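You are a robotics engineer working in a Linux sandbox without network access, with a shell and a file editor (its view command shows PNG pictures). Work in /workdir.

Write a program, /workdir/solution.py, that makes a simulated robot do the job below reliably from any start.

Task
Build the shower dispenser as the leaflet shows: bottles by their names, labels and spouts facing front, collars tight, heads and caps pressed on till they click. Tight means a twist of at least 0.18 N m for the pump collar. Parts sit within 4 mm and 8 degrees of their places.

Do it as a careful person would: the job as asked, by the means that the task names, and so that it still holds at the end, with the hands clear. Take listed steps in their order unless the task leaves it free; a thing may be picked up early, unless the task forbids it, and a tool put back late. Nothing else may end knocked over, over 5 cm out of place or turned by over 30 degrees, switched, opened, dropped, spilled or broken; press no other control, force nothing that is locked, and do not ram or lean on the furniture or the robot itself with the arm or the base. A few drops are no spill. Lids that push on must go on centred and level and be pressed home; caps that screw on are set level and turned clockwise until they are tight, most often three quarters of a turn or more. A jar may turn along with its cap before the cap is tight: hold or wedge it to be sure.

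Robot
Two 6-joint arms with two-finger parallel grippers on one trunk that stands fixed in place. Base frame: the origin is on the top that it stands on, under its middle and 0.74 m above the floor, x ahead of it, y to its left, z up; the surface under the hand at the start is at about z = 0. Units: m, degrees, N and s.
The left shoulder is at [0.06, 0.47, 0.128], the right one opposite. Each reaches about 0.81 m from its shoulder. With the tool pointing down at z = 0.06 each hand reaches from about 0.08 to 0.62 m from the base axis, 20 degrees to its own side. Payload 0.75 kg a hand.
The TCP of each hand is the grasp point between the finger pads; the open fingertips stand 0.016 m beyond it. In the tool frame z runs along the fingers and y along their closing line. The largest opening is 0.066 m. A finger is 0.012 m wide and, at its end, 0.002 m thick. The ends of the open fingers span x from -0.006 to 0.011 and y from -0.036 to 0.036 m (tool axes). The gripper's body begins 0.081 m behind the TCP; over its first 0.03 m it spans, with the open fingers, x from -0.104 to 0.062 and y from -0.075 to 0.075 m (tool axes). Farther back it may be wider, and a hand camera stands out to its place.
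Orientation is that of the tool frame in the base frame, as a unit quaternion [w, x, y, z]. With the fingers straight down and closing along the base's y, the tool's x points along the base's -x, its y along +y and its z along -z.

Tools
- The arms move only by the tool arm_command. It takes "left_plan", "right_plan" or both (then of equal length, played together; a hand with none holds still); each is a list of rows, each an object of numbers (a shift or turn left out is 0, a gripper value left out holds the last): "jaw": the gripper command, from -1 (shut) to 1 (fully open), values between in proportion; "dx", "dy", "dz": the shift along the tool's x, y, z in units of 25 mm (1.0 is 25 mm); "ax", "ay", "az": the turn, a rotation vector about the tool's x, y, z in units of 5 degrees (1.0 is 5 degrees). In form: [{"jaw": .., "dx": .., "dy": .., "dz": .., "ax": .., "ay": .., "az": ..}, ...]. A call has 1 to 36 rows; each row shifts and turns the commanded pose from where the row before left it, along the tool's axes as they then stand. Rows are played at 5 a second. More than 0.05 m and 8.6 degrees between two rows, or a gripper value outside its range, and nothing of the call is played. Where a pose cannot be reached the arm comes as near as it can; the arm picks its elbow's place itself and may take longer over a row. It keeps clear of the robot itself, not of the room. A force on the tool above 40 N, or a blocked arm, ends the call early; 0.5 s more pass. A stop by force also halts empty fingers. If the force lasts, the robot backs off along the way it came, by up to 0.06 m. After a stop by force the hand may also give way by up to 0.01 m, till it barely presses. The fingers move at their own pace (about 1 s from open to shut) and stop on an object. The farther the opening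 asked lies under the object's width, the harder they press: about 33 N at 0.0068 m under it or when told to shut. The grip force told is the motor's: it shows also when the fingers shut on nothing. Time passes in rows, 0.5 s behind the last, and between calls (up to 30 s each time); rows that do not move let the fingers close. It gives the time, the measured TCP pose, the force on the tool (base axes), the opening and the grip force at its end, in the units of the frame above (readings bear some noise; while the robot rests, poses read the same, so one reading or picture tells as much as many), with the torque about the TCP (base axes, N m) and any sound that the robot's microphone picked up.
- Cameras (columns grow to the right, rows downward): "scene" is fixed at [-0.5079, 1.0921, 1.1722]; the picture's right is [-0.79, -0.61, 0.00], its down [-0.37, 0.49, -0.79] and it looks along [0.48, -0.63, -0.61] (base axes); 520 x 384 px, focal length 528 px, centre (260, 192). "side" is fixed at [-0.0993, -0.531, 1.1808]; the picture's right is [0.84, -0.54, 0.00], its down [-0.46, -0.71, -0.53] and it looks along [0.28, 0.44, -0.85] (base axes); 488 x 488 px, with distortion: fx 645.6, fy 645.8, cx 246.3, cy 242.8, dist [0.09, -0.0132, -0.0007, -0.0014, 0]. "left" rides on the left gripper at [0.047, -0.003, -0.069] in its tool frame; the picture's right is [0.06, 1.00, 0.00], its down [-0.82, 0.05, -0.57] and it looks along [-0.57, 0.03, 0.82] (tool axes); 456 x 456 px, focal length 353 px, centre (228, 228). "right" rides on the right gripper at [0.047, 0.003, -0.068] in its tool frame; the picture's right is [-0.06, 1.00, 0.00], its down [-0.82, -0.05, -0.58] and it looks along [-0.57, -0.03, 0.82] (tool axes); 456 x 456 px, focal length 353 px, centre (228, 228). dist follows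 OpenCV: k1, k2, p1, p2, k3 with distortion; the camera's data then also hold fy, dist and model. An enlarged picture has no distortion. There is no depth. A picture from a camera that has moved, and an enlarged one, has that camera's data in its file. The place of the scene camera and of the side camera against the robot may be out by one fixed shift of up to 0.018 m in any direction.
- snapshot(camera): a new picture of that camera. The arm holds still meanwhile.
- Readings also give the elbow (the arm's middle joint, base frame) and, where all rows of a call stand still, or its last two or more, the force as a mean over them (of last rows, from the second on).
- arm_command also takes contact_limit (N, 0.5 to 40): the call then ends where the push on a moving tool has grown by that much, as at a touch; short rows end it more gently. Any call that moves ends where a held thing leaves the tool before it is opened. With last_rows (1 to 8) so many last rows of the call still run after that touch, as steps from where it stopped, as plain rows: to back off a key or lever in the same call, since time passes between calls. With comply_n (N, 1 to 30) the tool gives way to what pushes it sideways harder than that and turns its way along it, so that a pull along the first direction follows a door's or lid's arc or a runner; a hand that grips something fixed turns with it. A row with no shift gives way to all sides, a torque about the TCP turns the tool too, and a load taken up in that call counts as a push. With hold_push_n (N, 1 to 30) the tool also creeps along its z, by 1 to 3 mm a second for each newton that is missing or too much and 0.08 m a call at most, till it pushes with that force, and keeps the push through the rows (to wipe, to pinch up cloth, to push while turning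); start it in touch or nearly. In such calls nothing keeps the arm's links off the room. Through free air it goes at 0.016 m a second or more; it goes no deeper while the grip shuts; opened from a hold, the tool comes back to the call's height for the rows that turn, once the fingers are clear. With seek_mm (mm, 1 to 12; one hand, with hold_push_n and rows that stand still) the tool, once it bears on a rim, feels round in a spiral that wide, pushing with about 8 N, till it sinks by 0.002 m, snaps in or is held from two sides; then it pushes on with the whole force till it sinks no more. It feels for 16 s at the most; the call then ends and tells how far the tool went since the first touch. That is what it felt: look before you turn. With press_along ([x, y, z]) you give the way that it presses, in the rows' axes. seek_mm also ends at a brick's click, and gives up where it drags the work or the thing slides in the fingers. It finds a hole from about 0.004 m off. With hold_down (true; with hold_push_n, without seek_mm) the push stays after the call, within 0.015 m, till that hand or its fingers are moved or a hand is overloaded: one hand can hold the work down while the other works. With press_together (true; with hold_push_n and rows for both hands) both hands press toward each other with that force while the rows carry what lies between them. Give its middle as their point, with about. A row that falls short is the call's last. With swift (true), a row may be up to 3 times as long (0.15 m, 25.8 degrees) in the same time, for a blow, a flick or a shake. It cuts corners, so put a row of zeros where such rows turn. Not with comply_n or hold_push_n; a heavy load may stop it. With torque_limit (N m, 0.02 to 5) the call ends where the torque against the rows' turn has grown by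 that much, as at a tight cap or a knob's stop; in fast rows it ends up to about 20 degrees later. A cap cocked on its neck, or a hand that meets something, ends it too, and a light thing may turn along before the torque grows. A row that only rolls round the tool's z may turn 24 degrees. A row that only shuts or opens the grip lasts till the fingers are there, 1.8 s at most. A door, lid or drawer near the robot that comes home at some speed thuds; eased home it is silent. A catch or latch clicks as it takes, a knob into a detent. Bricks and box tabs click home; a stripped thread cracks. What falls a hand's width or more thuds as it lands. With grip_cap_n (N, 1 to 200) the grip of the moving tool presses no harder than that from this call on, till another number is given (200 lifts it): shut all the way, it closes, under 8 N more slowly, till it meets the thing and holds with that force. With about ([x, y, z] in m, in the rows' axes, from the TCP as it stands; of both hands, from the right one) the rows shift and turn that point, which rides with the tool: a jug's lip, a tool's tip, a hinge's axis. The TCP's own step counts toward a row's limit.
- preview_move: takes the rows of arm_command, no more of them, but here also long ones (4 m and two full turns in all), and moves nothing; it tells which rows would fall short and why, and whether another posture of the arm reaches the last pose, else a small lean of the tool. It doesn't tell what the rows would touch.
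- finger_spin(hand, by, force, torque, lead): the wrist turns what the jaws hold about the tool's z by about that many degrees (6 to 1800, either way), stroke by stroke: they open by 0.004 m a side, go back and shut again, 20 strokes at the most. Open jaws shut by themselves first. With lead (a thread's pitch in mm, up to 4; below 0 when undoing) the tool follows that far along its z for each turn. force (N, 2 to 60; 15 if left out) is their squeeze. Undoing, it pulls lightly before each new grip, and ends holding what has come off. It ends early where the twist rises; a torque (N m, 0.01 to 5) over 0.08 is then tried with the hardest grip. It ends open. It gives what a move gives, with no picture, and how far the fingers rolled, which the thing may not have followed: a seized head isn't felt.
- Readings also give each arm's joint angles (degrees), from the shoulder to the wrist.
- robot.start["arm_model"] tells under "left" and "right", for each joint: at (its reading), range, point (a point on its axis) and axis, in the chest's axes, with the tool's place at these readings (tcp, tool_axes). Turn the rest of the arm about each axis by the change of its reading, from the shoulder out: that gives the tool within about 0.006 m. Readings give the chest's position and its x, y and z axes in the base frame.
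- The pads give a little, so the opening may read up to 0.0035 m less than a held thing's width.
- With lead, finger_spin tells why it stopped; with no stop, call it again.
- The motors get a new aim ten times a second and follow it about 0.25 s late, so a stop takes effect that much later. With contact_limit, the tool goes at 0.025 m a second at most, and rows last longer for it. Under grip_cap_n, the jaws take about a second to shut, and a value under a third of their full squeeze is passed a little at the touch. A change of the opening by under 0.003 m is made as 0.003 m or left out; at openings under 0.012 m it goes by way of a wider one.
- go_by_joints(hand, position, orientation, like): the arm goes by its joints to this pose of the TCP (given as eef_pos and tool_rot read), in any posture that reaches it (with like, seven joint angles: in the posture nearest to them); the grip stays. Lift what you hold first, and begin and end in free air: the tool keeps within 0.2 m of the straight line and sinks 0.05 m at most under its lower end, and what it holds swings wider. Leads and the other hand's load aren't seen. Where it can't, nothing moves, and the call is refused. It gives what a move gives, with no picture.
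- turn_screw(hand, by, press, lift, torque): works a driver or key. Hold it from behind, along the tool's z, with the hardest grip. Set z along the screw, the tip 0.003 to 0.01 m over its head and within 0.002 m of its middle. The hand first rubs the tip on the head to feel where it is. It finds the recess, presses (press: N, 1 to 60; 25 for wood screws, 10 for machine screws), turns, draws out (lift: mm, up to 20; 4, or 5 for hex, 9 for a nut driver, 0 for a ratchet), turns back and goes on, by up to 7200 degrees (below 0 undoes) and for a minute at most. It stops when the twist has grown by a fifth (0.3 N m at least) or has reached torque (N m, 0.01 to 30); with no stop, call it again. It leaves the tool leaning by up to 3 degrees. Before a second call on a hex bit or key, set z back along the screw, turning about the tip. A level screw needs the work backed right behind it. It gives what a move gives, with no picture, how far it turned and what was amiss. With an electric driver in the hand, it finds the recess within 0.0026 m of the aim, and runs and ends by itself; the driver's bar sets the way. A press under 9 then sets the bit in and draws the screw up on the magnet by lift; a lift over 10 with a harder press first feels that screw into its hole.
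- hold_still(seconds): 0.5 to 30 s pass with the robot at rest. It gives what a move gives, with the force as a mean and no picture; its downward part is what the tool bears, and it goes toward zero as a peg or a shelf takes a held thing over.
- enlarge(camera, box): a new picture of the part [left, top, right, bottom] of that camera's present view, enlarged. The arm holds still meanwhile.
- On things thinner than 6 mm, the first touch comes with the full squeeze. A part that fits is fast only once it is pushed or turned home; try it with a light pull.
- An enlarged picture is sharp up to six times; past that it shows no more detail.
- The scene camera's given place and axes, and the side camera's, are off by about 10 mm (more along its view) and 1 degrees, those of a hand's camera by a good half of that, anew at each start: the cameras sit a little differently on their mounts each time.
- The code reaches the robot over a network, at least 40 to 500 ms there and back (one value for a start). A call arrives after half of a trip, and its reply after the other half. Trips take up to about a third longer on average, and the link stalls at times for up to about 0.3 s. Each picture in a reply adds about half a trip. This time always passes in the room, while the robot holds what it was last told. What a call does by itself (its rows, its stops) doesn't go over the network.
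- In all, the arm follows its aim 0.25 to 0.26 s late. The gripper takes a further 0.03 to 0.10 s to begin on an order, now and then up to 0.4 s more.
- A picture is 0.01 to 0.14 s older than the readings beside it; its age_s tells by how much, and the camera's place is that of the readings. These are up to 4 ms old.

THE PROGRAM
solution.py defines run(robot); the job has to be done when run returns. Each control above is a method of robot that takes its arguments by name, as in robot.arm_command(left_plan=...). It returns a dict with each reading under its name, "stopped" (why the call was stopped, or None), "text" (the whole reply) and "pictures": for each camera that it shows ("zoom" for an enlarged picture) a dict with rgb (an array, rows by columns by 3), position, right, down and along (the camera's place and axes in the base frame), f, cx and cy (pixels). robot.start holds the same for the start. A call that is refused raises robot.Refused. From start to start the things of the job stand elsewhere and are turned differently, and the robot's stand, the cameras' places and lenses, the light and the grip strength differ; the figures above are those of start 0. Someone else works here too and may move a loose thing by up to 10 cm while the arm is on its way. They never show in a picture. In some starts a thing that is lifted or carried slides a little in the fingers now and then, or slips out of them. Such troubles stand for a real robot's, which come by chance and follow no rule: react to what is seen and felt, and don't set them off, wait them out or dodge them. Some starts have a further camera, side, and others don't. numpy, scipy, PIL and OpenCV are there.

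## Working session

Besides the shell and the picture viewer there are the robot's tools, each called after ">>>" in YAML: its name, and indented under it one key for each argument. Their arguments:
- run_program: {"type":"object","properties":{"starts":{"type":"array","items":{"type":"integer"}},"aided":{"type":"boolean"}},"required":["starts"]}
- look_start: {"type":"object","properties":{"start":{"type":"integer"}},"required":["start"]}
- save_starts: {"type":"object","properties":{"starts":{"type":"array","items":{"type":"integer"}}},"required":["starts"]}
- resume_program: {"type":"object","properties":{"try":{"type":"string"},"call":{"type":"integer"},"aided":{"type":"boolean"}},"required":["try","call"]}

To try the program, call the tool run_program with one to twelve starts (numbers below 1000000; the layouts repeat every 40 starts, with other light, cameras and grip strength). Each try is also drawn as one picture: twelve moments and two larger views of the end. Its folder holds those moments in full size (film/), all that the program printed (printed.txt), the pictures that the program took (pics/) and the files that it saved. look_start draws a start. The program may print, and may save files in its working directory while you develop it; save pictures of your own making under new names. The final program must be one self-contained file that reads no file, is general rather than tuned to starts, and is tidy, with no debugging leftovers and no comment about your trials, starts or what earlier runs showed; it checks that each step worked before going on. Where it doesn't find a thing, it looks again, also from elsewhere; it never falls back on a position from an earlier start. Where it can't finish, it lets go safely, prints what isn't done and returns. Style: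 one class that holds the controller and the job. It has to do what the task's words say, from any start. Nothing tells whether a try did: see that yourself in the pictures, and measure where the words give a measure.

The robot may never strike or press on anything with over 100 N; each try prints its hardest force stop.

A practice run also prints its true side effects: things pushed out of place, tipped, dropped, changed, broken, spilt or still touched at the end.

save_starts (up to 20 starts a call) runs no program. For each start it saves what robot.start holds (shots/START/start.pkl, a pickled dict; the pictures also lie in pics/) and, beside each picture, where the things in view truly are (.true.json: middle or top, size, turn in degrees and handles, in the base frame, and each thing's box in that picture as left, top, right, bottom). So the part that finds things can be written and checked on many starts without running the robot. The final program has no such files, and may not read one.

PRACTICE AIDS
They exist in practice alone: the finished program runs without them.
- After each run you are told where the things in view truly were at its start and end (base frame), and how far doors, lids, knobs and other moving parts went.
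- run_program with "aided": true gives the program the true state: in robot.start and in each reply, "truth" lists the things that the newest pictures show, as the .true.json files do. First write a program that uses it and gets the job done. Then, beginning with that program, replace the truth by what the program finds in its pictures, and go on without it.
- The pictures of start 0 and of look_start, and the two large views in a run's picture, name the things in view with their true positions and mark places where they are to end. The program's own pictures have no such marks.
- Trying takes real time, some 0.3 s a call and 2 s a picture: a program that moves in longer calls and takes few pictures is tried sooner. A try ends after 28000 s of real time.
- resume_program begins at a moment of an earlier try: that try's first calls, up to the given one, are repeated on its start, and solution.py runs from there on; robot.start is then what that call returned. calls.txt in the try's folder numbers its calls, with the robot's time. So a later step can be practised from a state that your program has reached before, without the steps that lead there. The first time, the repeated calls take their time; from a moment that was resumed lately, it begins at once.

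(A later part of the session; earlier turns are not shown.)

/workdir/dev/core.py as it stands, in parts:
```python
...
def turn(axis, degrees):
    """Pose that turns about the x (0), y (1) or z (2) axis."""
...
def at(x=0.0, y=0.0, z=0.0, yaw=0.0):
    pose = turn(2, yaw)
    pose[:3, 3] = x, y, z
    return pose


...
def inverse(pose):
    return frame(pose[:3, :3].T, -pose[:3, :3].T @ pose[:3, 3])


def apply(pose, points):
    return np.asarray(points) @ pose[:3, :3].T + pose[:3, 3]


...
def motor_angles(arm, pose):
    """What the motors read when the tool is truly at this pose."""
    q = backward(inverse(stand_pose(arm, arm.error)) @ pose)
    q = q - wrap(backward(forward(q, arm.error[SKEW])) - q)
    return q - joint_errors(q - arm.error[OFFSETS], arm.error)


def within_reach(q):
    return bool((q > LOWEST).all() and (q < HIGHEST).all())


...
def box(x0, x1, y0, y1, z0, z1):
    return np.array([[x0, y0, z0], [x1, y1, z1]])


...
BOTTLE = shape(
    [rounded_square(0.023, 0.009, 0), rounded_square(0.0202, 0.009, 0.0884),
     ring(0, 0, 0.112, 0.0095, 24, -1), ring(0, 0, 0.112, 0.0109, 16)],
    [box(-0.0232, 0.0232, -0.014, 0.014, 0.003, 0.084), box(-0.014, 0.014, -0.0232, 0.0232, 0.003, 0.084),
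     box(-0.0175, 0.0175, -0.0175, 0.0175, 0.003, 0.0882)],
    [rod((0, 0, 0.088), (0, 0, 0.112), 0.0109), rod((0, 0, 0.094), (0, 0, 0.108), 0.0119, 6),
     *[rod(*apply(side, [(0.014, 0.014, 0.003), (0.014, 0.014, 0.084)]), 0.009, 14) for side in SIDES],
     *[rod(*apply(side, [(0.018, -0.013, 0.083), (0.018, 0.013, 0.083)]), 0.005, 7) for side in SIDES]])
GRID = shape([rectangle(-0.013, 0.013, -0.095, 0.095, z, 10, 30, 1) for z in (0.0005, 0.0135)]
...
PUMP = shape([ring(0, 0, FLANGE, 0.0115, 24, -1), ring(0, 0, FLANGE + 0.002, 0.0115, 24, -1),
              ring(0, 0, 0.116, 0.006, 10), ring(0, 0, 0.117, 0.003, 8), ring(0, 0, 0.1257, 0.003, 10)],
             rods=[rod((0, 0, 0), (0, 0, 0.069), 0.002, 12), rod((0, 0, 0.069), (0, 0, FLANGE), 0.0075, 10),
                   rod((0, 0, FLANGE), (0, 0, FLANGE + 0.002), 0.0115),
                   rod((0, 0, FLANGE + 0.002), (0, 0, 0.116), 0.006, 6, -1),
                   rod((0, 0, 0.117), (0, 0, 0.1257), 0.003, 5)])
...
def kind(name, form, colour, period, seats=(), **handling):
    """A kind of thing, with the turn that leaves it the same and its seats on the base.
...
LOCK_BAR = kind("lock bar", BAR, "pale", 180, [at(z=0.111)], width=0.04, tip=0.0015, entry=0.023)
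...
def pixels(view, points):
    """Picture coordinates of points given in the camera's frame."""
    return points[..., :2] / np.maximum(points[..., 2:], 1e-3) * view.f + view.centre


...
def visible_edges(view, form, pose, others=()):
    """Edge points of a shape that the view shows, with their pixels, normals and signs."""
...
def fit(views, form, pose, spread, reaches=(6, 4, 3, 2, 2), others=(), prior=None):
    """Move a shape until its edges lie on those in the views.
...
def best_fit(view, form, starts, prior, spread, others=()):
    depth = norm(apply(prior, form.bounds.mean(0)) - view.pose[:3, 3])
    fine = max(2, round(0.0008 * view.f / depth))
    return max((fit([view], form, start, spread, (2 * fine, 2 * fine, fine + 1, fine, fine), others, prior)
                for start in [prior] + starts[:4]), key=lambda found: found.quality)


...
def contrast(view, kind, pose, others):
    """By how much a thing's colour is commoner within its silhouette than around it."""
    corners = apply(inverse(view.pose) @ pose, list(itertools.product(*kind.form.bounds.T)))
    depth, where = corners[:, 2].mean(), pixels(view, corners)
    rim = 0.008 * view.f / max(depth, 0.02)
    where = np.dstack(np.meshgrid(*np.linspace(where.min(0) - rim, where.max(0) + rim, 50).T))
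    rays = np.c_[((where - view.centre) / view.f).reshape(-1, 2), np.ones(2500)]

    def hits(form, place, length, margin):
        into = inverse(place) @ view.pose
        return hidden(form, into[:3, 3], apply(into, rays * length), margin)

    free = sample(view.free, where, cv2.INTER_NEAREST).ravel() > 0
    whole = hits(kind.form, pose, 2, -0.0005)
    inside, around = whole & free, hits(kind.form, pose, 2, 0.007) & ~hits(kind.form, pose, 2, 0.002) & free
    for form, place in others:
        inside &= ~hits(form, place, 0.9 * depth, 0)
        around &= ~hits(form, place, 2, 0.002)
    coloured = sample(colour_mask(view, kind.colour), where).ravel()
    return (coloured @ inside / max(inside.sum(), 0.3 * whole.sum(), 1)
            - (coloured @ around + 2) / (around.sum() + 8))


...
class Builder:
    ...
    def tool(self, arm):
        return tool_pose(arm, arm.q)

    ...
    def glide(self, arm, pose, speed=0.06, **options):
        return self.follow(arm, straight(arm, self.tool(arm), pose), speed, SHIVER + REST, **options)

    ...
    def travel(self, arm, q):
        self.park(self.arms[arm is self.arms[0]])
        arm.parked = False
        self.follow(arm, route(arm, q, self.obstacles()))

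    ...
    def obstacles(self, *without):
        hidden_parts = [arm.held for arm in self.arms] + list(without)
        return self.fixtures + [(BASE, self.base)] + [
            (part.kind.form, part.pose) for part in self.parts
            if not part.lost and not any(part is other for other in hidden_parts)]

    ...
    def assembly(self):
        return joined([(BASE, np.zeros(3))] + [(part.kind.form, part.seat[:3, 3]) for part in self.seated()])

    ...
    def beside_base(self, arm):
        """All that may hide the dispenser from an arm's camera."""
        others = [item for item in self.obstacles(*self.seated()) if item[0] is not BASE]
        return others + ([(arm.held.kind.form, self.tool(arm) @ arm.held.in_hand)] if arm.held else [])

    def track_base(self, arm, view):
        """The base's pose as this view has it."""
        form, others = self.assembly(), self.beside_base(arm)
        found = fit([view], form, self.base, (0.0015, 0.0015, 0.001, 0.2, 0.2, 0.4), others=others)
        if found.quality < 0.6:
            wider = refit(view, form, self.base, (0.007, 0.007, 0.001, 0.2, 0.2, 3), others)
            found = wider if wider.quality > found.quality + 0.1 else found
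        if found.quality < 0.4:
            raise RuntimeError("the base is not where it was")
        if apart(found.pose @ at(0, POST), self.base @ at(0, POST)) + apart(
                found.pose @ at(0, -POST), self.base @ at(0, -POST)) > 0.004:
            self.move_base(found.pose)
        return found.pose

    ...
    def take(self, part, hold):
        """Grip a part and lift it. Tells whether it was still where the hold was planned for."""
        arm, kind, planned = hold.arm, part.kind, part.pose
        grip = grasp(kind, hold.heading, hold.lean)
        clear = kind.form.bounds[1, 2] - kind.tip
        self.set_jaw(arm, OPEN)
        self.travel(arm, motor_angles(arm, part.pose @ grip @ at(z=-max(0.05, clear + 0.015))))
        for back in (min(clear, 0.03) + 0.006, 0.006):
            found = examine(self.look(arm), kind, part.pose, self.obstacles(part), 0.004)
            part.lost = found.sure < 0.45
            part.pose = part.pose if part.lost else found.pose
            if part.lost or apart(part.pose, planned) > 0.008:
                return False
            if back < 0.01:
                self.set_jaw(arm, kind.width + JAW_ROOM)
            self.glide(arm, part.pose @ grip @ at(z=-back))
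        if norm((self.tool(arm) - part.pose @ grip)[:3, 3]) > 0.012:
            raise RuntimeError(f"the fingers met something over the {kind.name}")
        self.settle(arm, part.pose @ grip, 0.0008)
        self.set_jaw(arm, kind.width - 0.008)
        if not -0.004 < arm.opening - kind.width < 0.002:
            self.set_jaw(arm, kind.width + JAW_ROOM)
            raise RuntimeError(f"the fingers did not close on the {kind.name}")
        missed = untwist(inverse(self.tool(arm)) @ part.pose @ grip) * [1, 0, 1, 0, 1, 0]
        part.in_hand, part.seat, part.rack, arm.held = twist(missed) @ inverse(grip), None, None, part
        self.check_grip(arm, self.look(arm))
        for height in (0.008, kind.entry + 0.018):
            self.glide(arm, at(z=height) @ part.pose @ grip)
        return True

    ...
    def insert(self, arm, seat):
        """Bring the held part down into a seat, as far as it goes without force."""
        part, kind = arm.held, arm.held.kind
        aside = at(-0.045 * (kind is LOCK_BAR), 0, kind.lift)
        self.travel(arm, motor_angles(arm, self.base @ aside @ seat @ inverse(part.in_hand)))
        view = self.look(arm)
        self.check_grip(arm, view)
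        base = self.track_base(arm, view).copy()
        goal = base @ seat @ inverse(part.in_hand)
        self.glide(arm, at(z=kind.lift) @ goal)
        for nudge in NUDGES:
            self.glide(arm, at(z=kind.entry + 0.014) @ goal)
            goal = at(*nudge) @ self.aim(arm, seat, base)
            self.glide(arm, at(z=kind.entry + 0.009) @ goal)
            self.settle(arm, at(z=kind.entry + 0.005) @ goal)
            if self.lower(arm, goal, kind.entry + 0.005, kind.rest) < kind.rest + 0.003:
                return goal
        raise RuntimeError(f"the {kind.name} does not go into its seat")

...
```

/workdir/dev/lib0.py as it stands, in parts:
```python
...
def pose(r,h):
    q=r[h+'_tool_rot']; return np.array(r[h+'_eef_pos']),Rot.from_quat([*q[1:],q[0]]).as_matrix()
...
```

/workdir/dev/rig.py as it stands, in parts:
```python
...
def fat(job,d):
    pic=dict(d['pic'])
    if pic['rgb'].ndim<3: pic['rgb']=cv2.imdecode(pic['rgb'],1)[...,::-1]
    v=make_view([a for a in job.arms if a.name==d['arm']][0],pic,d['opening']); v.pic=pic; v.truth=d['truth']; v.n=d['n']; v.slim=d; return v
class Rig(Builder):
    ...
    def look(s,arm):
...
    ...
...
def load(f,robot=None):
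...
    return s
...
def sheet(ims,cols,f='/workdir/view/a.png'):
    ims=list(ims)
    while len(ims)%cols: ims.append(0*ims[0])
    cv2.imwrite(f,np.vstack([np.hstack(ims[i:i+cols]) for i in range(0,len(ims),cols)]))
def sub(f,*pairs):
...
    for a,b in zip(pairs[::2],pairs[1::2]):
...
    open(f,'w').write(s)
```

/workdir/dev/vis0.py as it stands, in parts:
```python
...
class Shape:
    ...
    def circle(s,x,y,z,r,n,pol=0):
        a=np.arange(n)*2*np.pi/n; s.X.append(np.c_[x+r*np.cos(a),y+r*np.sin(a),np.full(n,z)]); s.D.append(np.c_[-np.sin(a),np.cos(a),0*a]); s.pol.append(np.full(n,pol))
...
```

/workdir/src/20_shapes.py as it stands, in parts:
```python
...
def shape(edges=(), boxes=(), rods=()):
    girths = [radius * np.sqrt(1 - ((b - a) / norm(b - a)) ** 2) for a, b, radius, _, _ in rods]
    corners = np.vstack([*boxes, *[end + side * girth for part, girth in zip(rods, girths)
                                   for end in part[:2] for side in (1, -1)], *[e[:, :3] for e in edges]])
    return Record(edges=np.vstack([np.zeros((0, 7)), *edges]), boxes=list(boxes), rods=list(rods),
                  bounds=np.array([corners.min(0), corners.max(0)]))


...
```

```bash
        super().note(r); LOG.append(dict(call=s.robot.n,t=r['time'],**{a.name:dict(q=a.q,c=a.command,b=a.bias,T=s.tool(a)[:3,3],w=a.opening,F=r[a.name+'_ft_force']+r[a.name+'_ft_torque']) for a in s.arms}))
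    def look(s,arm):
        v=super().look(arm); v.pic=s.robot.pic; v.truth=s.robot.truth; v.n=s.robot.n; s.shots.append(slim(v)); return v
    def prepare(s):
        super().prepare(); say('base',pos(s.base),*[calibrate(a,s.base).round(1) for a in s.arms]); s.save('cal',True)
    def take_stock(s):
        super().take_stock(); say('stock',*[p.kind.name[-6:]+('LOST' if p.lost else pos(p.pose)) for p in s.parts])
    def install(s,kind,seat):
        say('INSTALL',kind.name,'%.2f'%seat[1,3],'t%.0f'%s.reading['time']); s.save('%d'%s.robot.n); super().install(kind,seat)
    def bring(s,part,seat):
        try: super().bring(part,seat)
        except RuntimeError as e: say(' TROUBLE',e); raise
    def search(s,part):
        say(' SEARCH',part.kind.name); s.save('%d'%s.robot.n); super().search(part); say(' found',pos(part.pose))
    def plan(s,part,goal):
        r=super().plan(part,goal); h=r[0]; say(' plan',h.arm.name,h.heading,h.lean,'%.2f'%h.cost,h.q.round().astype(int),'' if r[2] is goal else 'RELAY '+pos(r[2])); return r
    def check_grip(s,arm,v):
        p=arm.held; o=p.in_hand; super().check_grip(arm,v); T=s.tool(arm); mark(v,p.kind.form,T@p.in_hand); c=at(z=p.kind.tip+.005); e=err(p.in_hand@c,o@c)
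        say('   grip',e,'q%.2f'%best_fit(v,p.kind.form,[],T@p.in_hand,(1e-4,)*3+(.1,)*3).quality,'w%.4f'%arm.opening,'SLID'*int(abs(e).max()>3))
    def lower(s,arm,goal,top,bottom):
        e=err(s.tool(arm),goal); h=super().lower(arm,goal,top,bottom); say('   lower',e[:3],'->',err(s.tool(arm),goal),'BLOCKED'*int(h>bottom+.003)); return h
    def press(s,arm,goal,since):
        n=s.robot.n
        try: super().press(arm,goal,since)
        finally: say('   press',s.robot.n-n,err(s.tool(arm),goal),s.reading[arm.name+'_ft_force'])
    def spin(s,arm,*a,**k):
        t=super().spin(arm,*a,**k); s.tw.append('%.0f:%.2f'%(arm.q[5],t)); return t
    def stroke(s,arm):
        s.tw=[]; r=super().stroke(arm); say('   stroke',*s.tw,'w%.4f'%arm.opening,r); return r
    def save(s,name,views=False):
        d={k:v for k,v in s.__dict__.items() if k not in('robot','views','shots')}; d['views']=[slim(v) for v in s.views if views]; d['n']=s.robot.n
        d['reading']={k:v for k,v in s.reading.items() if k!='pictures'}; pickle.dump(d,open(name+'.ck','wb'))
    def dump(s): pickle.dump(LOG,open('log.pkl','wb')); pickle.dump(s.shots,open('shots.pkl','wb')); s.save('end')
def load(f,robot=None):
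    d=pickle.load(open(f,'rb')); s=Rig.__new__(Rig); s.__dict__.update(d); s.shots=[]; s.views=[fat(s,v) for v in d['views']]
    s.fixtures=[(MAST,np.eye(4))]+[(ARM_FOOT,at(*a.shoulder[:2])) for a in s.arms]
    for p in s.parts:
        p.kind=KIND[p.kind.name]
        if p.seat is not None: p.seat=min(p.kind.seats,key=lambda x:apart(x,p.seat))
    if robot: s.robot=Proxy(robot,d['n']); JOB[0]=s
    return s
def rundir(r): return glob.glob('/workdir/runs/'+r+'*')[0] if '_' not in r else '/workdir/runs/'+r.replace('_','_start')
def run(robot,ck=None):
    OUT[0]=open('log.txt','w'); t0=time.time(); j=load(rundir(ck[0])+'/%s.ck'%ck[1],robot) if ck else Rig(robot)
    try: j.build(); say('DONE'); print('DONE')
    except RuntimeError as e: say('FAILED',e); print('FAILED',e)
    except Exception: say('CRASH',traceback.format_exc()); print('CRASH')
    finally: j.dump(); say('real %.0f cpu %.0f'%(time.time()-t0,time.process_time()))
def draw(v,sh,M,z=2,im=None,col=(0,255,0),others=(),gamma=1):
    if im is None: im=cv2.resize((255*(v.pic['rgb'][...,::-1]/255.)**gamma).astype(np.uint8),None,fx=z,fy=z,interpolation=cv2.INTER_CUBIC)
    if sh is not None:
        for p in visible_edges(v,sh,M,others).where: cv2.circle(im,tuple(np.round(((p+.5)*z-.5)*16).astype(int).tolist()),14,col,-1,cv2.LINE_AA,4)
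    return im
def sheet(ims,cols,f='/workdir/view/a.png'):
    ims=list(ims)
    while len(ims)%cols: ims.append(0*ims[0])
    cv2.imwrite(f,np.vstack([np.hstack(ims[i:i+cols]) for i in range(0,len(ims),cols)]))
def sub(f,*pairs):
    f=glob.glob('/workdir/src/'+f+'*')[0]; s=open(f).read()
    for a,b in zip(pairs[::2],pairs[1::2]):
        assert s.count(a)==1,(s.count(a),a); s=s.replace(a,b)
    open(f,'w').write(s)
E
cat > dev/build.py <<'E'
import glob,os
def text(): return ''.join(open(f).read() for f in sorted(glob.glob('/workdir/src/*.py')))
def build():
    t=text()
    if open('/workdir/dev/core.py').read()!=t: open('/tmp/core%d'%os.getpid(),'w').write(t); os.system('mv /tmp/core%d /workdir/dev/core.py'%os.getpid())
if __name__=='__main__': build()
E
cat > dev/sv.py <<'E'
"""sv.py RUN(e.g. 030_4) cols size call|a-b|-N ... : marked shots by call number"""
from rig import *
run=rundir(sys.argv[1]); j=load(run+'/end.ck'); D=pickle.load(open(run+'/shots.pkl','rb')); ims=[]; S=[]
for a in sys.argv[4:]:
    if a[0]=='-': S+=D[int(a):]
    else: r=[int(x) for x in a.split('-')]; S+=[d for d in D if r[0]<=d['n']<=r[-1]]
for d in S:
    v=fat(j,d); z=int(sys.argv[3])/v.rgb.shape[0]; im=draw(v,None,None,z,gamma=.8)
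    for k,(form,rel) in enumerate(d.get('marks',[])):
        if not os.environ.get('RAW'): draw(v,form,v.pose@rel,z,im,[(0,255,0),(255,0,255),(0,255,255)][k%3])
    cv2.putText(im,'#%d'%d['n'],(4,14),0,.5,(0,0,255),1); ims.append(im)
sheet(ims,int(sys.argv[2]))
E
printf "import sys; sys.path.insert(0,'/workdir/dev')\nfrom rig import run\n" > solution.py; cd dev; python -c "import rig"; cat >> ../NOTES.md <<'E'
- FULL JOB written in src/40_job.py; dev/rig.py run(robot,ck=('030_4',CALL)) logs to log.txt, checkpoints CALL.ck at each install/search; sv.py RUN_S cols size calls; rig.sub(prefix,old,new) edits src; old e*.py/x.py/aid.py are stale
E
```

```text
(no output)
```

>>> run_program:
  starts: [0,5]
  aided: true

```text
start 0: the program ran to its end; ended at 1106 s after 546 calls; force stops 0; side effects: none; picture: runs/029_start0/film.png
truly, at the start (base frame, m): lock bar middle [0.311, 0.341, 0.004], turned -95.0 degrees; drip grid middle [0.186, 0.314, 0.007], turned -82.0 degrees; shampoo dispenser bottle middle [0.391, 0.299, 0.056], turned 84.0 degrees; soap pump middle [0.478, -0.16, 0.074], turned -100.0 degrees; conditioner dispenser bottle middle [0.422, 0.369, 0.056], turned 12.0 degrees; soap pump middle [0.469, -0.21, 0.074], turned -100.0 degrees; shower gel dispenser bottle middle [0.393, 0.166, 0.056], turned -171.0 degrees; soap pump middle [0.46, -0.259, 0.074], turned -100.0 degrees; pump collar middle [0.313, -0.155, 0.008], turned -59.0 degrees; pump head middle [0.244, -0.125, 0.009], turned -80.0 degrees; pump collar middle [0.376, -0.187, 0.008], turned -70.0 degrees; pump head middle [0.107, -0.215, 0.009], turned -121.0 degrees; pump collar middle [0.336, -0.307, 0.008], turned -54.0 degrees; pump head middle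 [0.203, -0.206, 0.009], turned -59.0 degrees; lock cap middle [0.147, 0.095, 0.008], turned -50.0 degrees; lock cap middle [0.157, -0.034, 0.008], turned -61.0 degrees
truly, at the end (base frame, m): lock bar middle [0.311, 0.341, 0.004], turned -95.0 degrees; drip grid middle [0.244, 0.05, 0.029], turned -90.0 degrees; shampoo dispenser bottle middle [0.3, 0.121, 0.078], turned -90.0 degrees; soap pump middle [0.478, -0.16, 0.074], turned -100.0 degrees; conditioner dispenser bottle middle [0.3, 0.05, 0.078], turned -92.0 degrees; soap pump middle [0.469, -0.21, 0.074], turned -100.0 degrees; shower gel dispenser bottle middle [0.299, -0.021, 0.078], turned -90.0 degrees; soap pump middle [0.46, -0.259, 0.074], turned -100.0 degrees; pump collar middle [0.313, -0.155, 0.008], turned -59.0 degrees; pump head middle [0.244, -0.125, 0.009], turned -80.0 degrees; pump collar middle [0.376, -0.187, 0.008], turned -70.0 degrees; pump head middle [0.107, -0.215, 0.009], turned -121.0 degrees; pump collar middle [0.336, -0.307, 0.008], turned -54.0 degrees; pump head middle [0.203, -0.206, 0.009], turned -59.0 degrees; lock cap middle [0.147, 0.095, 0.008], turned -50.0 degrees; lock cap middle [0.157, -0.034, 0.008], turned -61.0 degrees
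the lock bar could not be taken
the lock bar could not be taken
the lock bar could not be taken
the lock bar could not be taken
FAILED the lock bar could not be taken

start 5: the program ran to its end; ended at 225 s after 110 calls; force stops 0; side effects: shower gel is still touched; picture: runs/029_start5/film.png
truly, at the start (base frame, m): lock bar middle [0.21, 0.441, 0.004], turned -74.0 degrees; drip grid middle [0.134, 0.238, 0.007], turned -166.0 degrees; shampoo dispenser bottle middle [0.548, 0.259, 0.056], turned 73.0 degrees; soap pump middle [0.413, -0.1, 0.074], turned -60.0 degrees; conditioner dispenser bottle middle [0.411, 0.336, 0.056], turned -178.0 degrees; soap pump middle [0.438, -0.144, 0.074], turned -60.0 degrees; shower gel dispenser bottle middle [0.435, 0.19, 0.056], turned -162.0 degrees; soap pump middle [0.462, -0.187, 0.074], turned -60.0 degrees; pump collar middle [0.285, -0.119, 0.008], turned -81.0 degrees; pump head middle [0.179, -0.093, 0.009], turned -67.0 degrees; pump collar middle [0.321, -0.229, 0.008], turned -107.0 degrees; pump head middle [0.18, -0.172, 0.009], turned -60.0 degrees; pump collar middle [0.302, -0.294, 0.008], turned -80.0 degrees; pump head middle [0.15, -0.27, 0.009], turned -97.0 degrees; lock cap middle [0.129, 0.159, 0.008], turned 23.0 degrees; lock cap middle [0.176, 0.043, 0.008], turned 150.0 degrees
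truly, at the end (base frame, m): lock bar middle [0.21, 0.441, 0.004], turned -74.0 degrees; drip grid middle [0.245, 0.049, 0.029], turned -90.0 degrees; shampoo dispenser bottle middle [0.548, 0.259, 0.056], turned 73.0 degrees; soap pump middle [0.413, -0.1, 0.074], turned -60.0 degrees; conditioner dispenser bottle middle [0.411, 0.336, 0.056], turned -178.0 degrees; soap pump middle [0.438, -0.144, 0.074], turned -60.0 degrees; shower gel dispenser bottle middle [0.299, -0.023, 0.194], turned -91.0 degrees; soap pump middle [0.462, -0.187, 0.074], turned -60.0 degrees; pump collar middle [0.285, -0.119, 0.008], turned -81.0 degrees; pump head middle [0.179, -0.093, 0.009], turned -67.0 degrees; pump collar middle [0.321, -0.229, 0.008], turned -107.0 degrees; pump head middle [0.18, -0.172, 0.009], turned -60.0 degrees; pump collar middle [0.302, -0.294, 0.008], turned -80.0 degrees; pump head middle [0.15, -0.27, 0.009], turned -97.0 degrees; lock cap middle [0.129, 0.159, 0.008], turned 23.0 degrees; lock cap middle [0.176, 0.043, 0.008], turned 150.0 degrees
the base is not where it was
FAILED the base is not where it was
```

```bash
cd /workdir; sed -n 3,52p runs/029_start0/log.txt | cut -c1-150; tail -8 runs/029_start5/log.txt; cd dev; python sv.py 029_5 4 380 -2; cp ../view/a.png /tmp/b.png; python sv.py 029_0 4 380 -2; python -c "
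import cv2,numpy as np; cv2.imwrite('/workdir/view/a.png',np.hstack([cv2.imread('/tmp/b.png')[:,:760],cv2.imread('/workdir/view/a.png')[:,:760]]))"
```

```text
#65 INSTALL drip grid 0.00 t145
#65  plan left 180 0 0.00 [-52 -14 148   0  45  30] 
#68    take examine [ 0.4 -0.9 -0.1  0.1  0.  -0.1] q0.74 n115 c0.95
#70    take examine [ 0.3 -0.6 -0.3 -0.2 -0.   0.1] q0.97 n116 c0.97
#75    grip [ 0.  -0.3  0.3  0.  -0.1  0.1] q0.96 w0.0248 
#79    grip [ 0.1 -0.3 -0.4  0.3  0.  -0. ] q0.93 w0.0248 
#79    track_base fit [ 0.1 -0.8 -0.   0.   0.1 -0. ] q0.97 n57 
#82    grip [ 0.3  0.  -0.1  0.3  0.  -0. ] q0.94 w0.0248 
#92    lower [ 0.6 -0.4 10.6] -> [-0.   0.2 -0.3  0.2  0.1  0.1] 
#97    check_seat refit [-0.  -0.   1.4  0.6 -0.1  0.1] q0.64 n112 
#97 INSTALL shower gel bottle -0.07 t201
#97  plan left 180 10 0.23 [-39  27  82  -8  77 134] 
#100    take examine [-2.1  1.1 -0.1  0.3  0.   2.8] q0.59 n124 c0.70
#102    take examine [ 0.4  0.6  0.6  0.1  0.2 -2.8] q0.63 n138 c0.74
#107    grip [ 0.2 -0.5 -0.  -0.3 -0.2  0.1] q0.80 w0.0449 
#111    grip [ 0.6 -0.2 -0.2  0.1 -0.1  0.3] q0.75 w0.0449 
#111    track_base fit [ 0.2  0.5 -0.   0.  -0.  -0. ] q0.87 n39 
#114    grip [-0.   0.2 -0.1 -0.2  0.1  0. ] q0.75 w0.0449 
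#127    lower [ 0.2  0.2 16.3] -> [-0.6 -0.9 -0.1 -0.4 -0.1  0. ] 
#132    check_seat refit [-0.5  1.4 -0.1  0.5  0.1 -0.4] q0.62 n122 
#132 INSTALL conditioner bottle 0.00 t262
#132  plan left 180 0 0.00 [-16  10 108   0  62 -27] 
#135    take examine [ 0.8 -0.4  0.  -0.1 -0.  -1.2] q0.64 n134 c0.99
#137    take examine [-0.1  0.4 -0.1  0.2 -0.   6.3] q0.62 n137 c0.99
#142    grip [-0.2  0.2  0.7  0.  -0.1  0.7] q0.70 w0.0455 
#146    grip [-0.1 -1.   0.1 -0.1  0.   0.3] q0.71 w0.0455 
#146    track_base fit [ 0.1  0.2  0.1 -0.  -0.  -0. ] q0.87 n84 
#149    grip [-0.1  0.5 -0.2  0.   0.1  0.4] q0.77 w0.0455 
#161    lower [-0.3  0.2 17.4] -> [ 0.2 -0.2  0.2 -0.2 -0.2 -0.1] 
#166    check_seat refit [ 0.3  1.2  0.9  0.4 -0.1  0.3] q0.56 n126 
#166 INSTALL shampoo bottle 0.07 t323
#166  plan left 180 0 0.00 [ -27    9  109    0   61 -109] 
#169    take examine [ 0.4 -0.3 -0.1 -0.2 -0.2  1.9] q0.61 n135 c0.97
#171    take examine [ 0.1 -0.2 -0.  -0.  -0.  -0.2] q0.62 n138 c0.97
#176    grip [ 0.2 -0.3 -0.  -0.1 -0.2  0.1] q0.76 w0.0449 
#181    grip [-0.2 -0.6 -0.1 -0.3 -0.1 -0.2] q0.74 w0.0449 
#181    track_base fit [ 0.3  0.   0.2  0.  -0.   0.1] q0.74 n82 
#184    grip [ 0.7  0.5 -0.7 -0.2  0.2  0.8] q0.64 w0.0449 
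#195    lower [ 0.2  0.4 17.2] -> [ 0.  -0.4  0.  -0.4 -0.3 -0.4] 
#200    check_seat refit [ 0.   0.4  1.   0.3  0.1 -2.4] q0.61 n119 
#200 INSTALL lock bar 0.00 t388
#200  plan left 0 0 0.00 [-28   1 133   0  45  67] 
#203    take examine [ 0.9  0.2  0.1 -0.1  0.   0.1] q0.93 n130 c0.67
#205    take examine [ 0.2  0.  -0.6 -0.1  0.1 -0. ] q0.96 n132 c0.33
#205  SEARCH lock bar
#211  found (0.313 0.340 0.001 y175 t0)
#211  plan left 180 0 0.00 [ -27    1  133    0   45 -111] 
#214    take examine [ 1.2 -0.5 -0.9 -0.2  0.   0.1] q0.90 n132 c0.82
#216    take examine [ 0.2  0.2 -0.5  0.1  0.   0. ] q0.95 n133 c0.38
#216  SEARCH lock bar
#101    take examine [0.7 0.  0.7 0.  0.1 1.3] q0.79 n121 c0.70
#106    grip [-0.8 -0.1  0.4 -0.1 -0.1 -0.8] q0.76 w0.0449 
#110    grip [ 0.3  0.3  2.7  0.2 -1.2  0.5] q0.77 w0.0449 
#110    track_base fit [0. 0. 0. 0. 0. 0.] q0.00 n0 
#110    track_base refit [0. 0. 0. 0. 0. 0.] q0.00 n0 
#110  TROUBLE the base is not where it was
#110 FAILED the base is not where it was
#110 real 174 cpu 37
```

View /workdir/view/a.png

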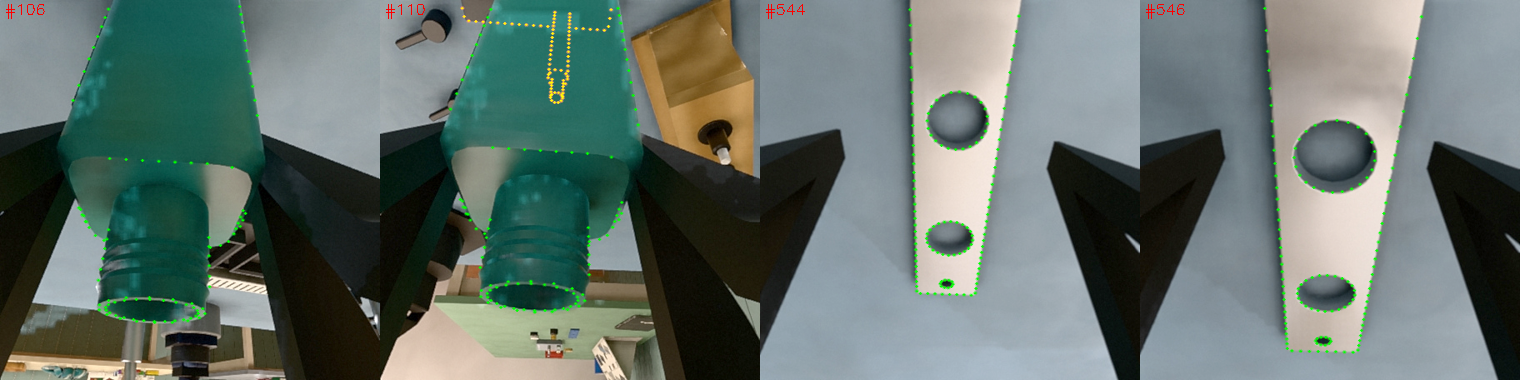

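```bash
cd /workdir/dev; cat > d4.py <<'E'
"""d4.py RUN size r calls... : crops round the first mark"""
from rig import *
def crop(v,form,P,size=330,r=.03,mid=None):
    c=apply(inverse(v.pose)@P,[0,0,.1] if form in(PUMP,BOTTLE) else form.bounds.mean(0)) if mid is None else apply(inverse(v.pose)@P,mid); w=pixels(v,c); h=r*v.f/c[2]; z=size/(2*h)
    M=np.float32([[z,0,size/2-z*w[0]],[0,z,size/2-z*w[1]]]); im=cv2.warpAffine((255*(v.pic['rgb'][...,::-1]/255.)**.8).astype(np.uint8),M,(size,size),flags=cv2.INTER_CUBIC)
    for p in visible_edges(v,form,P).where: cv2.circle(im,tuple(np.round((M[:,:2]@p+M[:,2])*16).astype(int).tolist()),16,(255,0,255),-1,cv2.LINE_AA,4)
    return im
if __name__=='__main__':
    R=rundir(sys.argv[1]); j=load(R+'/end.ck'); D={d['n']:d for d in pickle.load(open(R+'/shots.pkl','rb'))}; ims=[]
    for n in map(int,sys.argv[4:]):
        v=fat(j,D[n]); form,rel=D[n]['marks'][0]; ims.append(crop(v,form,v.pose@rel,int(sys.argv[2]),float(sys.argv[3]),[0,0,form.bounds[1,2]*.75]))
    sheet(ims,min(len(ims),1600//int(sys.argv[2])))
E
python d4.py 029_0 400 .04 100 102 135 137
```

```text
(no output)
```

View /workdir/view/a.png

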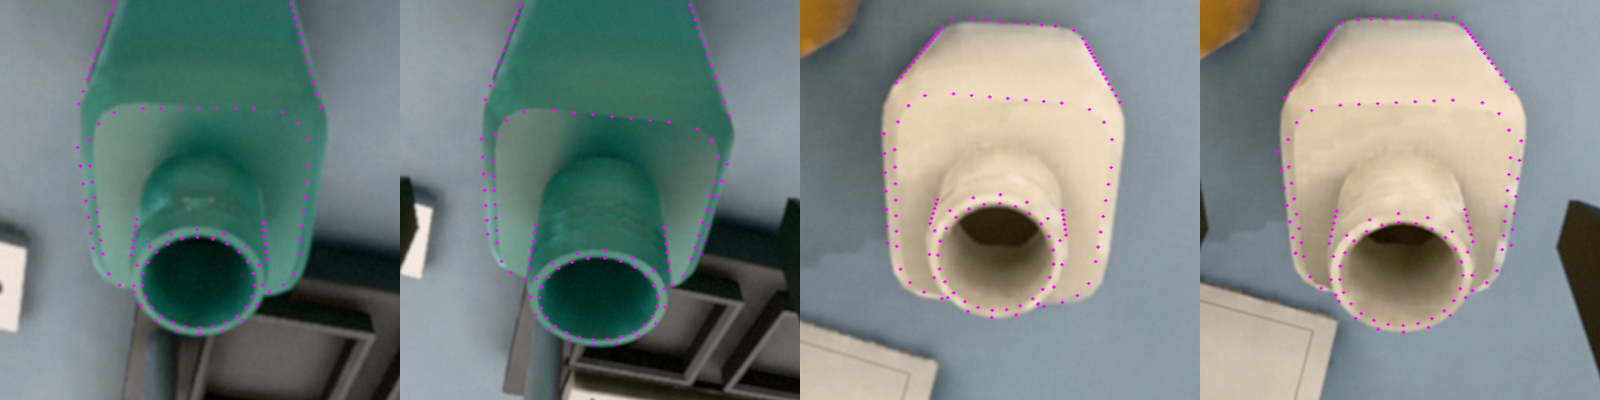

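```bash
cd /workdir/dev; python - <<'E'
from rig import sub
sub('22','box(-0.0232, 0.0232, -0.014, 0.014, 0.003, 0.084), box(-0.014, 0.014, -0.0232, 0.0232, 0.003, 0.084)','box(-0.0227, 0.0227, -0.014, 0.014, 0.003, 0.083), box(-0.014, 0.014, -0.0227, 0.0227, 0.003, 0.083)',
'(0.014, 0.014, 0.084)]','(0.014, 0.014, 0.083)]','(0.018, 0.013, 0.083)]), 0.005, 7)','(0.018, 0.013, 0.083)]), 0.005, 12)')
sub('30','''    return max((fit([view], form, start, spread, (2 * fine, 2 * fine, fine + 1, fine, fine), others, prior)
                for start in [prior] + starts[:4]), key=lambda found: found.quality)''','''    fits = [fit([view], form, start, spread, (2 * fine, 2 * fine, fine + 1, fine, fine), others, prior)
            for start in [prior] + starts[:4]]
    return max(fits, key=lambda found: (found.quality + 0.03 * (found is fits[0])) * found.count**0.5)''')
sub('32','''    where = np.dstack(np.meshgrid(*np.linspace(where.min(0) - rim, where.max(0) + rim, 50).T))''','''    window = np.clip([where.min(0) - rim, where.max(0) + rim], 0, view.free.shape[::-1])
    where = np.dstack(np.meshgrid(*np.linspace(*window, 50).T))''')
sub('40','''        aside = at(-0.045 * (kind is LOCK_BAR), 0, kind.lift)
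        self.travel(arm, motor_angles(arm, self.base @ aside @ seat @ inverse(part.in_hand)))
        view = self.look(arm)
        self.check_grip(arm, view)
''','''        self.travel(arm, motor_angles(arm, at(z=kind.lift) @ self.base @ seat @ inverse(part.in_hand)))
        view = self.look(arm)
        self.check_grip(arm, view)
''','''        """The base's pose as this view has it."""
        form, others = self.assembly(), self.beside_base(arm)
''','''        """The base's pose as the camera has it; the hand moves aside if it sees too little."""
        form, others = self.assembly(), self.beside_base(arm)
        shifts = [np.zeros(2)] + [turn(2, yaw)[:2, 0] * length
                                  for length in (0.035, 0.07) for yaw in range(0, 360, 45)]
        shift = max((shift for shift in shifts
                     if not shift.any() or within_reach(motor_angles(arm, at(*shift) @ self.tool(arm)))),
                    key=lambda shift: min(len(visible_edges(view, form, at(*-shift) @ self.base, others).points), 110))
        if shift.any():
            self.glide(arm, at(*shift) @ self.tool(arm))
            view, others = self.look(arm), self.beside_base(arm)
''','for back in (min(clear, 0.03) + 0.006, 0.006):','for slack, back in ((0.004, min(clear, 0.03) + 0.006), (0.0015, 0.006)):','self.obstacles(part), 0.004)','self.obstacles(part), slack)')
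E
cat > lg.sh <<'E'
#!/bin/bash
# lg.sh RUN : notable lines
for d in /workdir/runs/$1_start${2:-*}; do echo "== $(basename $d)"; grep -E "TROUBLE|SEARCH|found|BLOCKED|SLID|RELAY|STOP|HEARD|FAILED|DONE|CRASH|Error|real" $d/log.txt | grep -vE "HEARD snap|STOP.*(torque|twist)" | cut -c1-${W:-140} | head -${N:-14}; done
E
chmod +x lg.sh
```

```text
(no output)
```

>>> run_program:
  starts: [0,5]
  aided: true

```text
start 0: the program ran to its end; ended at 1695 s after 873 calls; force stops 0; side effects: shower head3 is still touched; picture: runs/030_start0/film.png
truly, at the start (base frame, m): lock bar middle [0.311, 0.341, 0.004], turned -95.0 degrees; drip grid middle [0.186, 0.314, 0.007], turned -82.0 degrees; shampoo dispenser bottle middle [0.391, 0.299, 0.056], turned 84.0 degrees; soap pump middle [0.478, -0.16, 0.074], turned -100.0 degrees; conditioner dispenser bottle middle [0.422, 0.369, 0.056], turned 12.0 degrees; soap pump middle [0.469, -0.21, 0.074], turned -100.0 degrees; shower gel dispenser bottle middle [0.393, 0.166, 0.056], turned -171.0 degrees; soap pump middle [0.46, -0.259, 0.074], turned -100.0 degrees; pump collar middle [0.313, -0.155, 0.008], turned -59.0 degrees; pump head middle [0.244, -0.125, 0.009], turned -80.0 degrees; pump collar middle [0.376, -0.187, 0.008], turned -70.0 degrees; pump head middle [0.107, -0.215, 0.009], turned -121.0 degrees; pump collar middle [0.336, -0.307, 0.008], turned -54.0 degrees; pump head middle [0.203, -0.206, 0.009], turned -59.0 degrees; lock cap middle [0.147, 0.095, 0.008], turned -50.0 degrees; lock cap middle [0.157, -0.034, 0.008], turned -61.0 degrees
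truly, at the end (base frame, m): lock bar middle [0.298, 0.05, 0.115], turned -91.0 degrees; drip grid middle [0.243, 0.05, 0.029], turned -91.0 degrees; shampoo dispenser bottle middle [0.3, 0.121, 0.078], turned -92.0 degrees; soap pump middle [0.299, 0.122, 0.1], turned -47.0 degrees; conditioner dispenser bottle middle [0.298, 0.049, 0.078], turned -95.0 degrees; soap pump middle [0.299, 0.049, 0.1], turned -82.0 degrees; shower gel dispenser bottle middle [0.296, -0.023, 0.078], turned -95.0 degrees; soap pump middle [0.296, -0.023, 0.1], turned -78.0 degrees; pump collar middle [0.3, 0.121, 0.131], turned -141.0 degrees; pump head middle [0.285, 0.122, 0.163], turned -92.0 degrees; pump collar middle [0.298, 0.049, 0.131], turned -33.0 degrees; pump head middle [0.107, -0.215, 0.009], turned -121.0 degrees; pump collar middle [0.296, -0.023, 0.131], turned 10.0 degrees; pump head middle [0.28, 0.047, 0.212], turned -78.0 degrees; lock cap middle [0.302, 0.162, 0.127], turned -8.0 degrees; lock cap middle [0.295, -0.064, 0.127], turned 164.0 degrees
the base is not where it was
FAILED the base is not where it was

start 5: the program ran to its end; ended at 419 s after 219 calls; force stops 0; side effects: none; picture: runs/030_start5/film.png
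truly, at the start (base frame, m): lock bar middle [0.21, 0.441, 0.004], turned -74.0 degrees; drip grid middle [0.134, 0.238, 0.007], turned -166.0 degrees; shampoo dispenser bottle middle [0.548, 0.259, 0.056], turned 73.0 degrees; soap pump middle [0.413, -0.1, 0.074], turned -60.0 degrees; conditioner dispenser bottle middle [0.411, 0.336, 0.056], turned -178.0 degrees; soap pump middle [0.438, -0.144, 0.074], turned -60.0 degrees; shower gel dispenser bottle middle [0.435, 0.19, 0.056], turned -162.0 degrees; soap pump middle [0.462, -0.187, 0.074], turned -60.0 degrees; pump collar middle [0.285, -0.119, 0.008], turned -81.0 degrees; pump head middle [0.179, -0.093, 0.009], turned -67.0 degrees; pump collar middle [0.321, -0.229, 0.008], turned -107.0 degrees; pump head middle [0.18, -0.172, 0.009], turned -60.0 degrees; pump collar middle [0.302, -0.294, 0.008], turned -80.0 degrees; pump head middle [0.15, -0.27, 0.009], turned -97.0 degrees; lock cap middle [0.129, 0.159, 0.008], turned 23.0 degrees; lock cap middle [0.176, 0.043, 0.008], turned 150.0 degrees
truly, at the end (base frame, m): lock bar middle [0.21, 0.441, 0.004], turned -74.0 degrees; drip grid middle [0.245, 0.049, 0.029], turned 90.0 degrees; shampoo dispenser bottle middle [0.3, 0.122, 0.078], turned -88.0 degrees; soap pump middle [0.413, -0.1, 0.074], turned -60.0 degrees; conditioner dispenser bottle middle [0.3, 0.05, 0.078], turned -89.0 degrees; soap pump middle [0.438, -0.144, 0.074], turned -60.0 degrees; shower gel dispenser bottle middle [0.3, -0.023, 0.078], turned -91.0 degrees; soap pump middle [0.462, -0.187, 0.074], turned -60.0 degrees; pump collar middle [0.285, -0.119, 0.008], turned -81.0 degrees; pump head middle [0.179, -0.093, 0.009], turned -67.0 degrees; pump collar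 middle [0.321, -0.229, 0.008], turned -107.0 degrees; pump head middle [0.18, -0.172, 0.009], turned -60.0 degrees; pump collar middle [0.302, -0.294, 0.008], turned -80.0 degrees; pump head middle [0.15, -0.27, 0.009], turned -97.0 degrees; lock cap middle [0.129, 0.159, 0.008], turned 23.0 degrees; lock cap middle [0.176, 0.043, 0.008], turned 150.0 degrees
the fingers met something over the lock bar
FAILED the fingers met something over the lock bar
```

```bash
cd /workdir; dev/lg.sh 030
```

```text
== 030_start0
#334    grip [-3.   0.4  4.5 -0.2  0.2  0.1] q0.52 w0.0109 SLID
#384    grip [-2.2  0.8  2.2  0.1  4.1 -0.1] q0.58 w0.0106 SLID
#388    grip [-1.2 -0.4  3.8 -0.7 -0.3  0.5] q0.65 w0.0106 SLID
#792  plan right 90 -10 0.17 [  63   16  112   -8   49 -116] RELAY (0.140 -0.000 0.000 y-45 t0)
#828    grip [-0.6 -0.3  0.1  0.8 -3.9 -0.4] q0.73 w0.0191 SLID
#873  TROUBLE the base is not where it was
#873 FAILED the base is not where it was
#873 real 1840 cpu 81
== 030_start5
#219  TROUBLE the fingers met something over the lock bar
#219 FAILED the fingers met something over the lock bar
#219 real 403 cpu 44
```

```bash
cd /workdir; awk -F'[# ]' '($2>=205&&$2<=400)||($2>=445&&$2<=570)||$2>=790' runs/030_start0/log.txt | grep -v "take examine" | sed 's/  */ /g' | cut -c1-130; tail -6 runs/030_start5/log.txt
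```

```text
#208 check_seat refit [ 2.5 0.4 1.2 0.2 0.1 -0.3] q0.54 n149 
#208 INSTALL lock bar 0.00 t401
#208 plan left 0 0 0.00 [-29 2 133 0 45 67] 
#218 grip [ 0.1 -0.3 0.1 0. -0. -0. ] q0.94 w0.0393 
#222 grip [ 0.2 -0.1 0.4 0.1 -0.1 -0. ] q0.79 w0.0393 
#224 track_base fit [ 1.4 -0.3 -0.2 0.1 0.2 -0.8] q0.65 n191 
#227 grip [-0.3 0.2 -0.2 0. 0. 0.1] q0.82 w0.0393 
#243 lower [-0. 0.9 26.3] -> [ 0.3 -0.3 -0. -0.2 -0.2 -0.3] 
#248 check_seat refit [ 1.8 -0.2 1.2 0.4 0.9 -1. ] q0.88 n102 
#248 INSTALL lock cap 0.11 t468
#248 plan left 180 0 0.00 [-78 18 109 0 53 13] 
#258 grip [ 0.1 -0.2 -0.3 0.2 -0.2 -0. ] q0.77 w0.0165 
#262 grip [ 1. 0.2 -0.1 -0. 0. 0. ] q0.87 w0.0165 
#262 track_base fit [ 1.3 0.6 0.5 -0. -0. -0.5] q0.61 n332 
#265 grip [-0.6 -0.1 -0.4 0. 0.2 0. ] q0.87 w0.0165 
#265 aim refit [ 1.5 -0.2 0. 0. 0. -0. ] q0.76 n20 
#277 lower [-0.7 -0.1 14.5] -> [-0.3 -0.8 0.3 -0.5 -0.2 -0.2] 
#282 HEARD snap arm_command
#282 press 5 [-0.4 -0.4 -0.5 -0.2 0.4 -0.5] [-3.7, 2.9, 15.6]
#287 check_seat refit [ 3. 0.2 -0.8 0.4 0.4 -0. ] q0.64 n44 
#287 INSTALL lock cap -0.11 t528
#287 plan right 105 0 0.02 [ 76 27 94 3 62 -116] 
#298 grip [ 0.2 -0.6 -0.5 -0.1 -0.4 -0. ] q0.85 w0.0168 
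#302 grip [-0.3 0.7 0.1 0.3 0.1 0. ] q0.82 w0.0168 
#302 track_base fit [ 1.5 0.3 0.3 0.3 0.1 -0.8] q0.72 n294 
#305 grip [0.1 0.1 0. 0.2 0.2 0. ] q0.75 w0.0168 
#305 aim refit [-0.1 -0.4 0. 0. -0. -0. ] q0.73 n33 
#315 lower [ 0.5 0.1 15.2] -> [-0. 1.1 1.5 0.4 -0.5 -0.1] 
#319 HEARD snap arm_command
#319 press 4 [-0.2 0.8 0.2 0.2 -0.2 -0.1] [0.5, 1.1, 17.1]
#324 check_seat refit [-0.1 0.5 -0.8 -0. -0.3 0. ] q0.77 n44 
#324 INSTALL pump 0.07 t594
#324 plan right 105 40 2.84 [ 44 16 97 -36 44 67] 
#334 grip [-3. 0.4 4.5 -0.2 0.2 0.1] q0.52 w0.0109 SLID
#338 grip [-0.4 -0.2 0.8 0.1 0.3 -0. ] q0.52 w0.0109 
#340 track_base fit [ 2.3 -0.1 0.2 0. 0.1 -0.4] q0.61 n94 
#343 grip [ 0.1 0.2 0.1 0.1 -0. -0.1] q0.63 w0.0109 
#343 aim refit [0. 0. 0. 0. 0. 0.] q0.00 n0 
#369 lower [ -0.4 0.1 102.7] -> [ 1.4 -0.3 -0.2 0.8 -0.4 -0.1] 
#374 check_seat refit [ 0.9 0. -1.8 -0.1 0.2 0. ] q0.58 n72 
#374 INSTALL pump 0.00 t680
#374 plan right 135 30 1.85 [ 30 10 102 6 41 -3] 
#384 grip [-2.2 0.8 2.2 0.1 4.1 -0.1] q0.58 w0.0106 SLID
#388 grip [-1.2 -0.4 3.8 -0.7 -0.3 0.5] q0.65 w0.0106 SLID
#388 track_base fit [-0. -0.6 0. 0.1 -0. -0.1] q0.55 n168 
#388 track_base refit [-0.5 -0.8 0.2 0. -0. -0.4] q0.56 n167 
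#391 grip [ 0.3 0.2 -0.4 0. -0.2 -0. ] q0.64 w0.0106 
#391 aim refit [0. 0. 0. 0. 0. 0.] q0.00 n0 
#471 lower [ 0.2 0. 102.4] -> [ 0.8 1.3 -0.6 0.6 -0.4 -0.3] 
#476 check_seat refit [ 0.3 0. -1.6 -0.2 0.1 0. ] q0.48 n75 
#476 INSTALL pump collar 0.07 t857
#476 plan right 60 30 1.21 [ 36 28 97 32 73 -125] 
#486 grip [-0.2 -0.3 0.1 -0.1 -0.2 0.1] q0.68 w0.0314 
#490 grip [-0.4 0.6 0.7 0.2 0.6 -0.1] q0.98 w0.0314 
#490 track_base fit [-0.1 -0.4 0.2 0.2 0.1 0.1] q0.43 n134 
#490 track_base refit [0.6 0.1 0.1 0.1 0. 0.4] q0.44 n136 
#493 grip [-0. -0.4 0.3 0. -0.2 -0. ] q0.98 w0.0314 
#493 aim refit [-0.4 -2.6 -0.2 0. -0. 0. ] q0.46 n59 
#510 lower [ 0.3 -0.2 42.3] -> [ 0. 2.4 8.2 1. -0.2 0.1] 
#519 tighten refit [-0.6 0.9 0.9 0.3 -0.1 -0. ] q0.75 n28 
#529 stroke -153:0.02 -81:0.01 -9:0.08 63:0.08 135:0.01 w0.0310 False
#536 tighten refit [ 0.3 -0.2 -0.1 0.2 -0.2 0. ] q0.85 n27 
#543 stroke -153:0.08 -81:0.06 -9:0.05 63:0.03 135:0.03 w0.0314 False
#550 tighten refit [-0.2 0.2 0. 0. 0.2 -0. ] q0.90 n26 
#558 stroke -153:0.05 -81:0.06 -9:0.09 63:0.05 135:0.06 w0.0314 False
#565 tighten refit [-1. 0.4 -0.3 0. 0.1 0. ] q0.97 n28 
#792 check_seat refit [-2.4 -0.3 -0.4 -0.2 -1.1 0. ] q0.87 n35 
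#792 INSTALL pump head 0.07 t1550
#792 plan right 90 -10 0.17 [ 63 16 112 -8 49 -116] RELAY (0.140 -0.000 0.000 y-45 t0)
#804 grip [-0.2 -0.1 -0.5 -0. 0.3 0.3] q0.79 w0.0201 
#808 grip [-0.3 0.4 0.3 0.1 -0.1 -0.2] q0.83 w0.0201 
#813 lower [ 0.7 -1.1 6.3] -> [ 0.9 0.1 -1.1 0.2 -0.1 -0.3] 
#817 plan left 255 0 0.00 [-81 32 84 0 63 -20] 
#828 grip [-0.6 -0.3 0.1 0.8 -3.9 -0.4] q0.73 w0.0191 SLID
#832 grip [ 0.3 -0.1 -0.3 0.7 -0.2 -0.1] q0.77 w0.0191 
#832 track_base fit [-2. 0.2 0.2 0. -0. -0.5] q0.47 n388 
#832 track_base refit [-2. -0.1 0.1 -0.1 -0. -0.9] q0.51 n390 
#835 grip [-0.1 -0.4 0.2 0.7 0.2 0.1] q0.77 w0.0191 
#835 aim refit [ 0.7 -0.4 0. 0. 0. -0. ] q0.64 n19 
#845 lower [-0.2 0.2 14.5] -> [ 0.4 -0.1 4.3 -0.4 -0.3 -0.2] 
#853 HEARD snap arm_command
#853 press 8 [-0.2 0.4 -0.5 0.5 0.5 -0.6] [2.0, -2.4, 25.2]
#858 check_seat refit [ 0.7 0.8 -1.6 1.2 0.2 -0.4] q0.65 n82 
#858 INSTALL pump head 0.00 t1669
#858 plan right 315 20 0.98 [ 53 -2 140 21 27 -37] 
#869 grip [ 0.1 0.1 -0.4 0. -0.1 -0.2] q0.50 w0.0198 
#873 grip [-0.6 0.1 1.1 -0.8 0.7 0.3] q0.48 w0.0198 
#873 track_base fit [ 0.1 -0.1 -0.5 0.1 0.1 0.2] q0.38 n222 
#873 track_base refit [ 0.5 0.1 -0.9 0.1 0. 0.2] q0.42 n223 
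#873 TROUBLE the base is not where it was
#873 FAILED the base is not where it was
#873 real 1840 cpu 81
#212  plan left 180 -10 0.20 [-23 -16 152  13  53  47] 
#215    take examine [ 1.6 -1.1 -0.7  0.1  0.   0. ] q0.95 n129 c0.99
#217    take examine [ 0.1  0.1  0.1 -0.  -0.  -0. ] q0.96 n129 c0.99
#219  TROUBLE the fingers met something over the lock bar
#219 FAILED the fingers met something over the lock bar
#219 real 403 cpu 44
```

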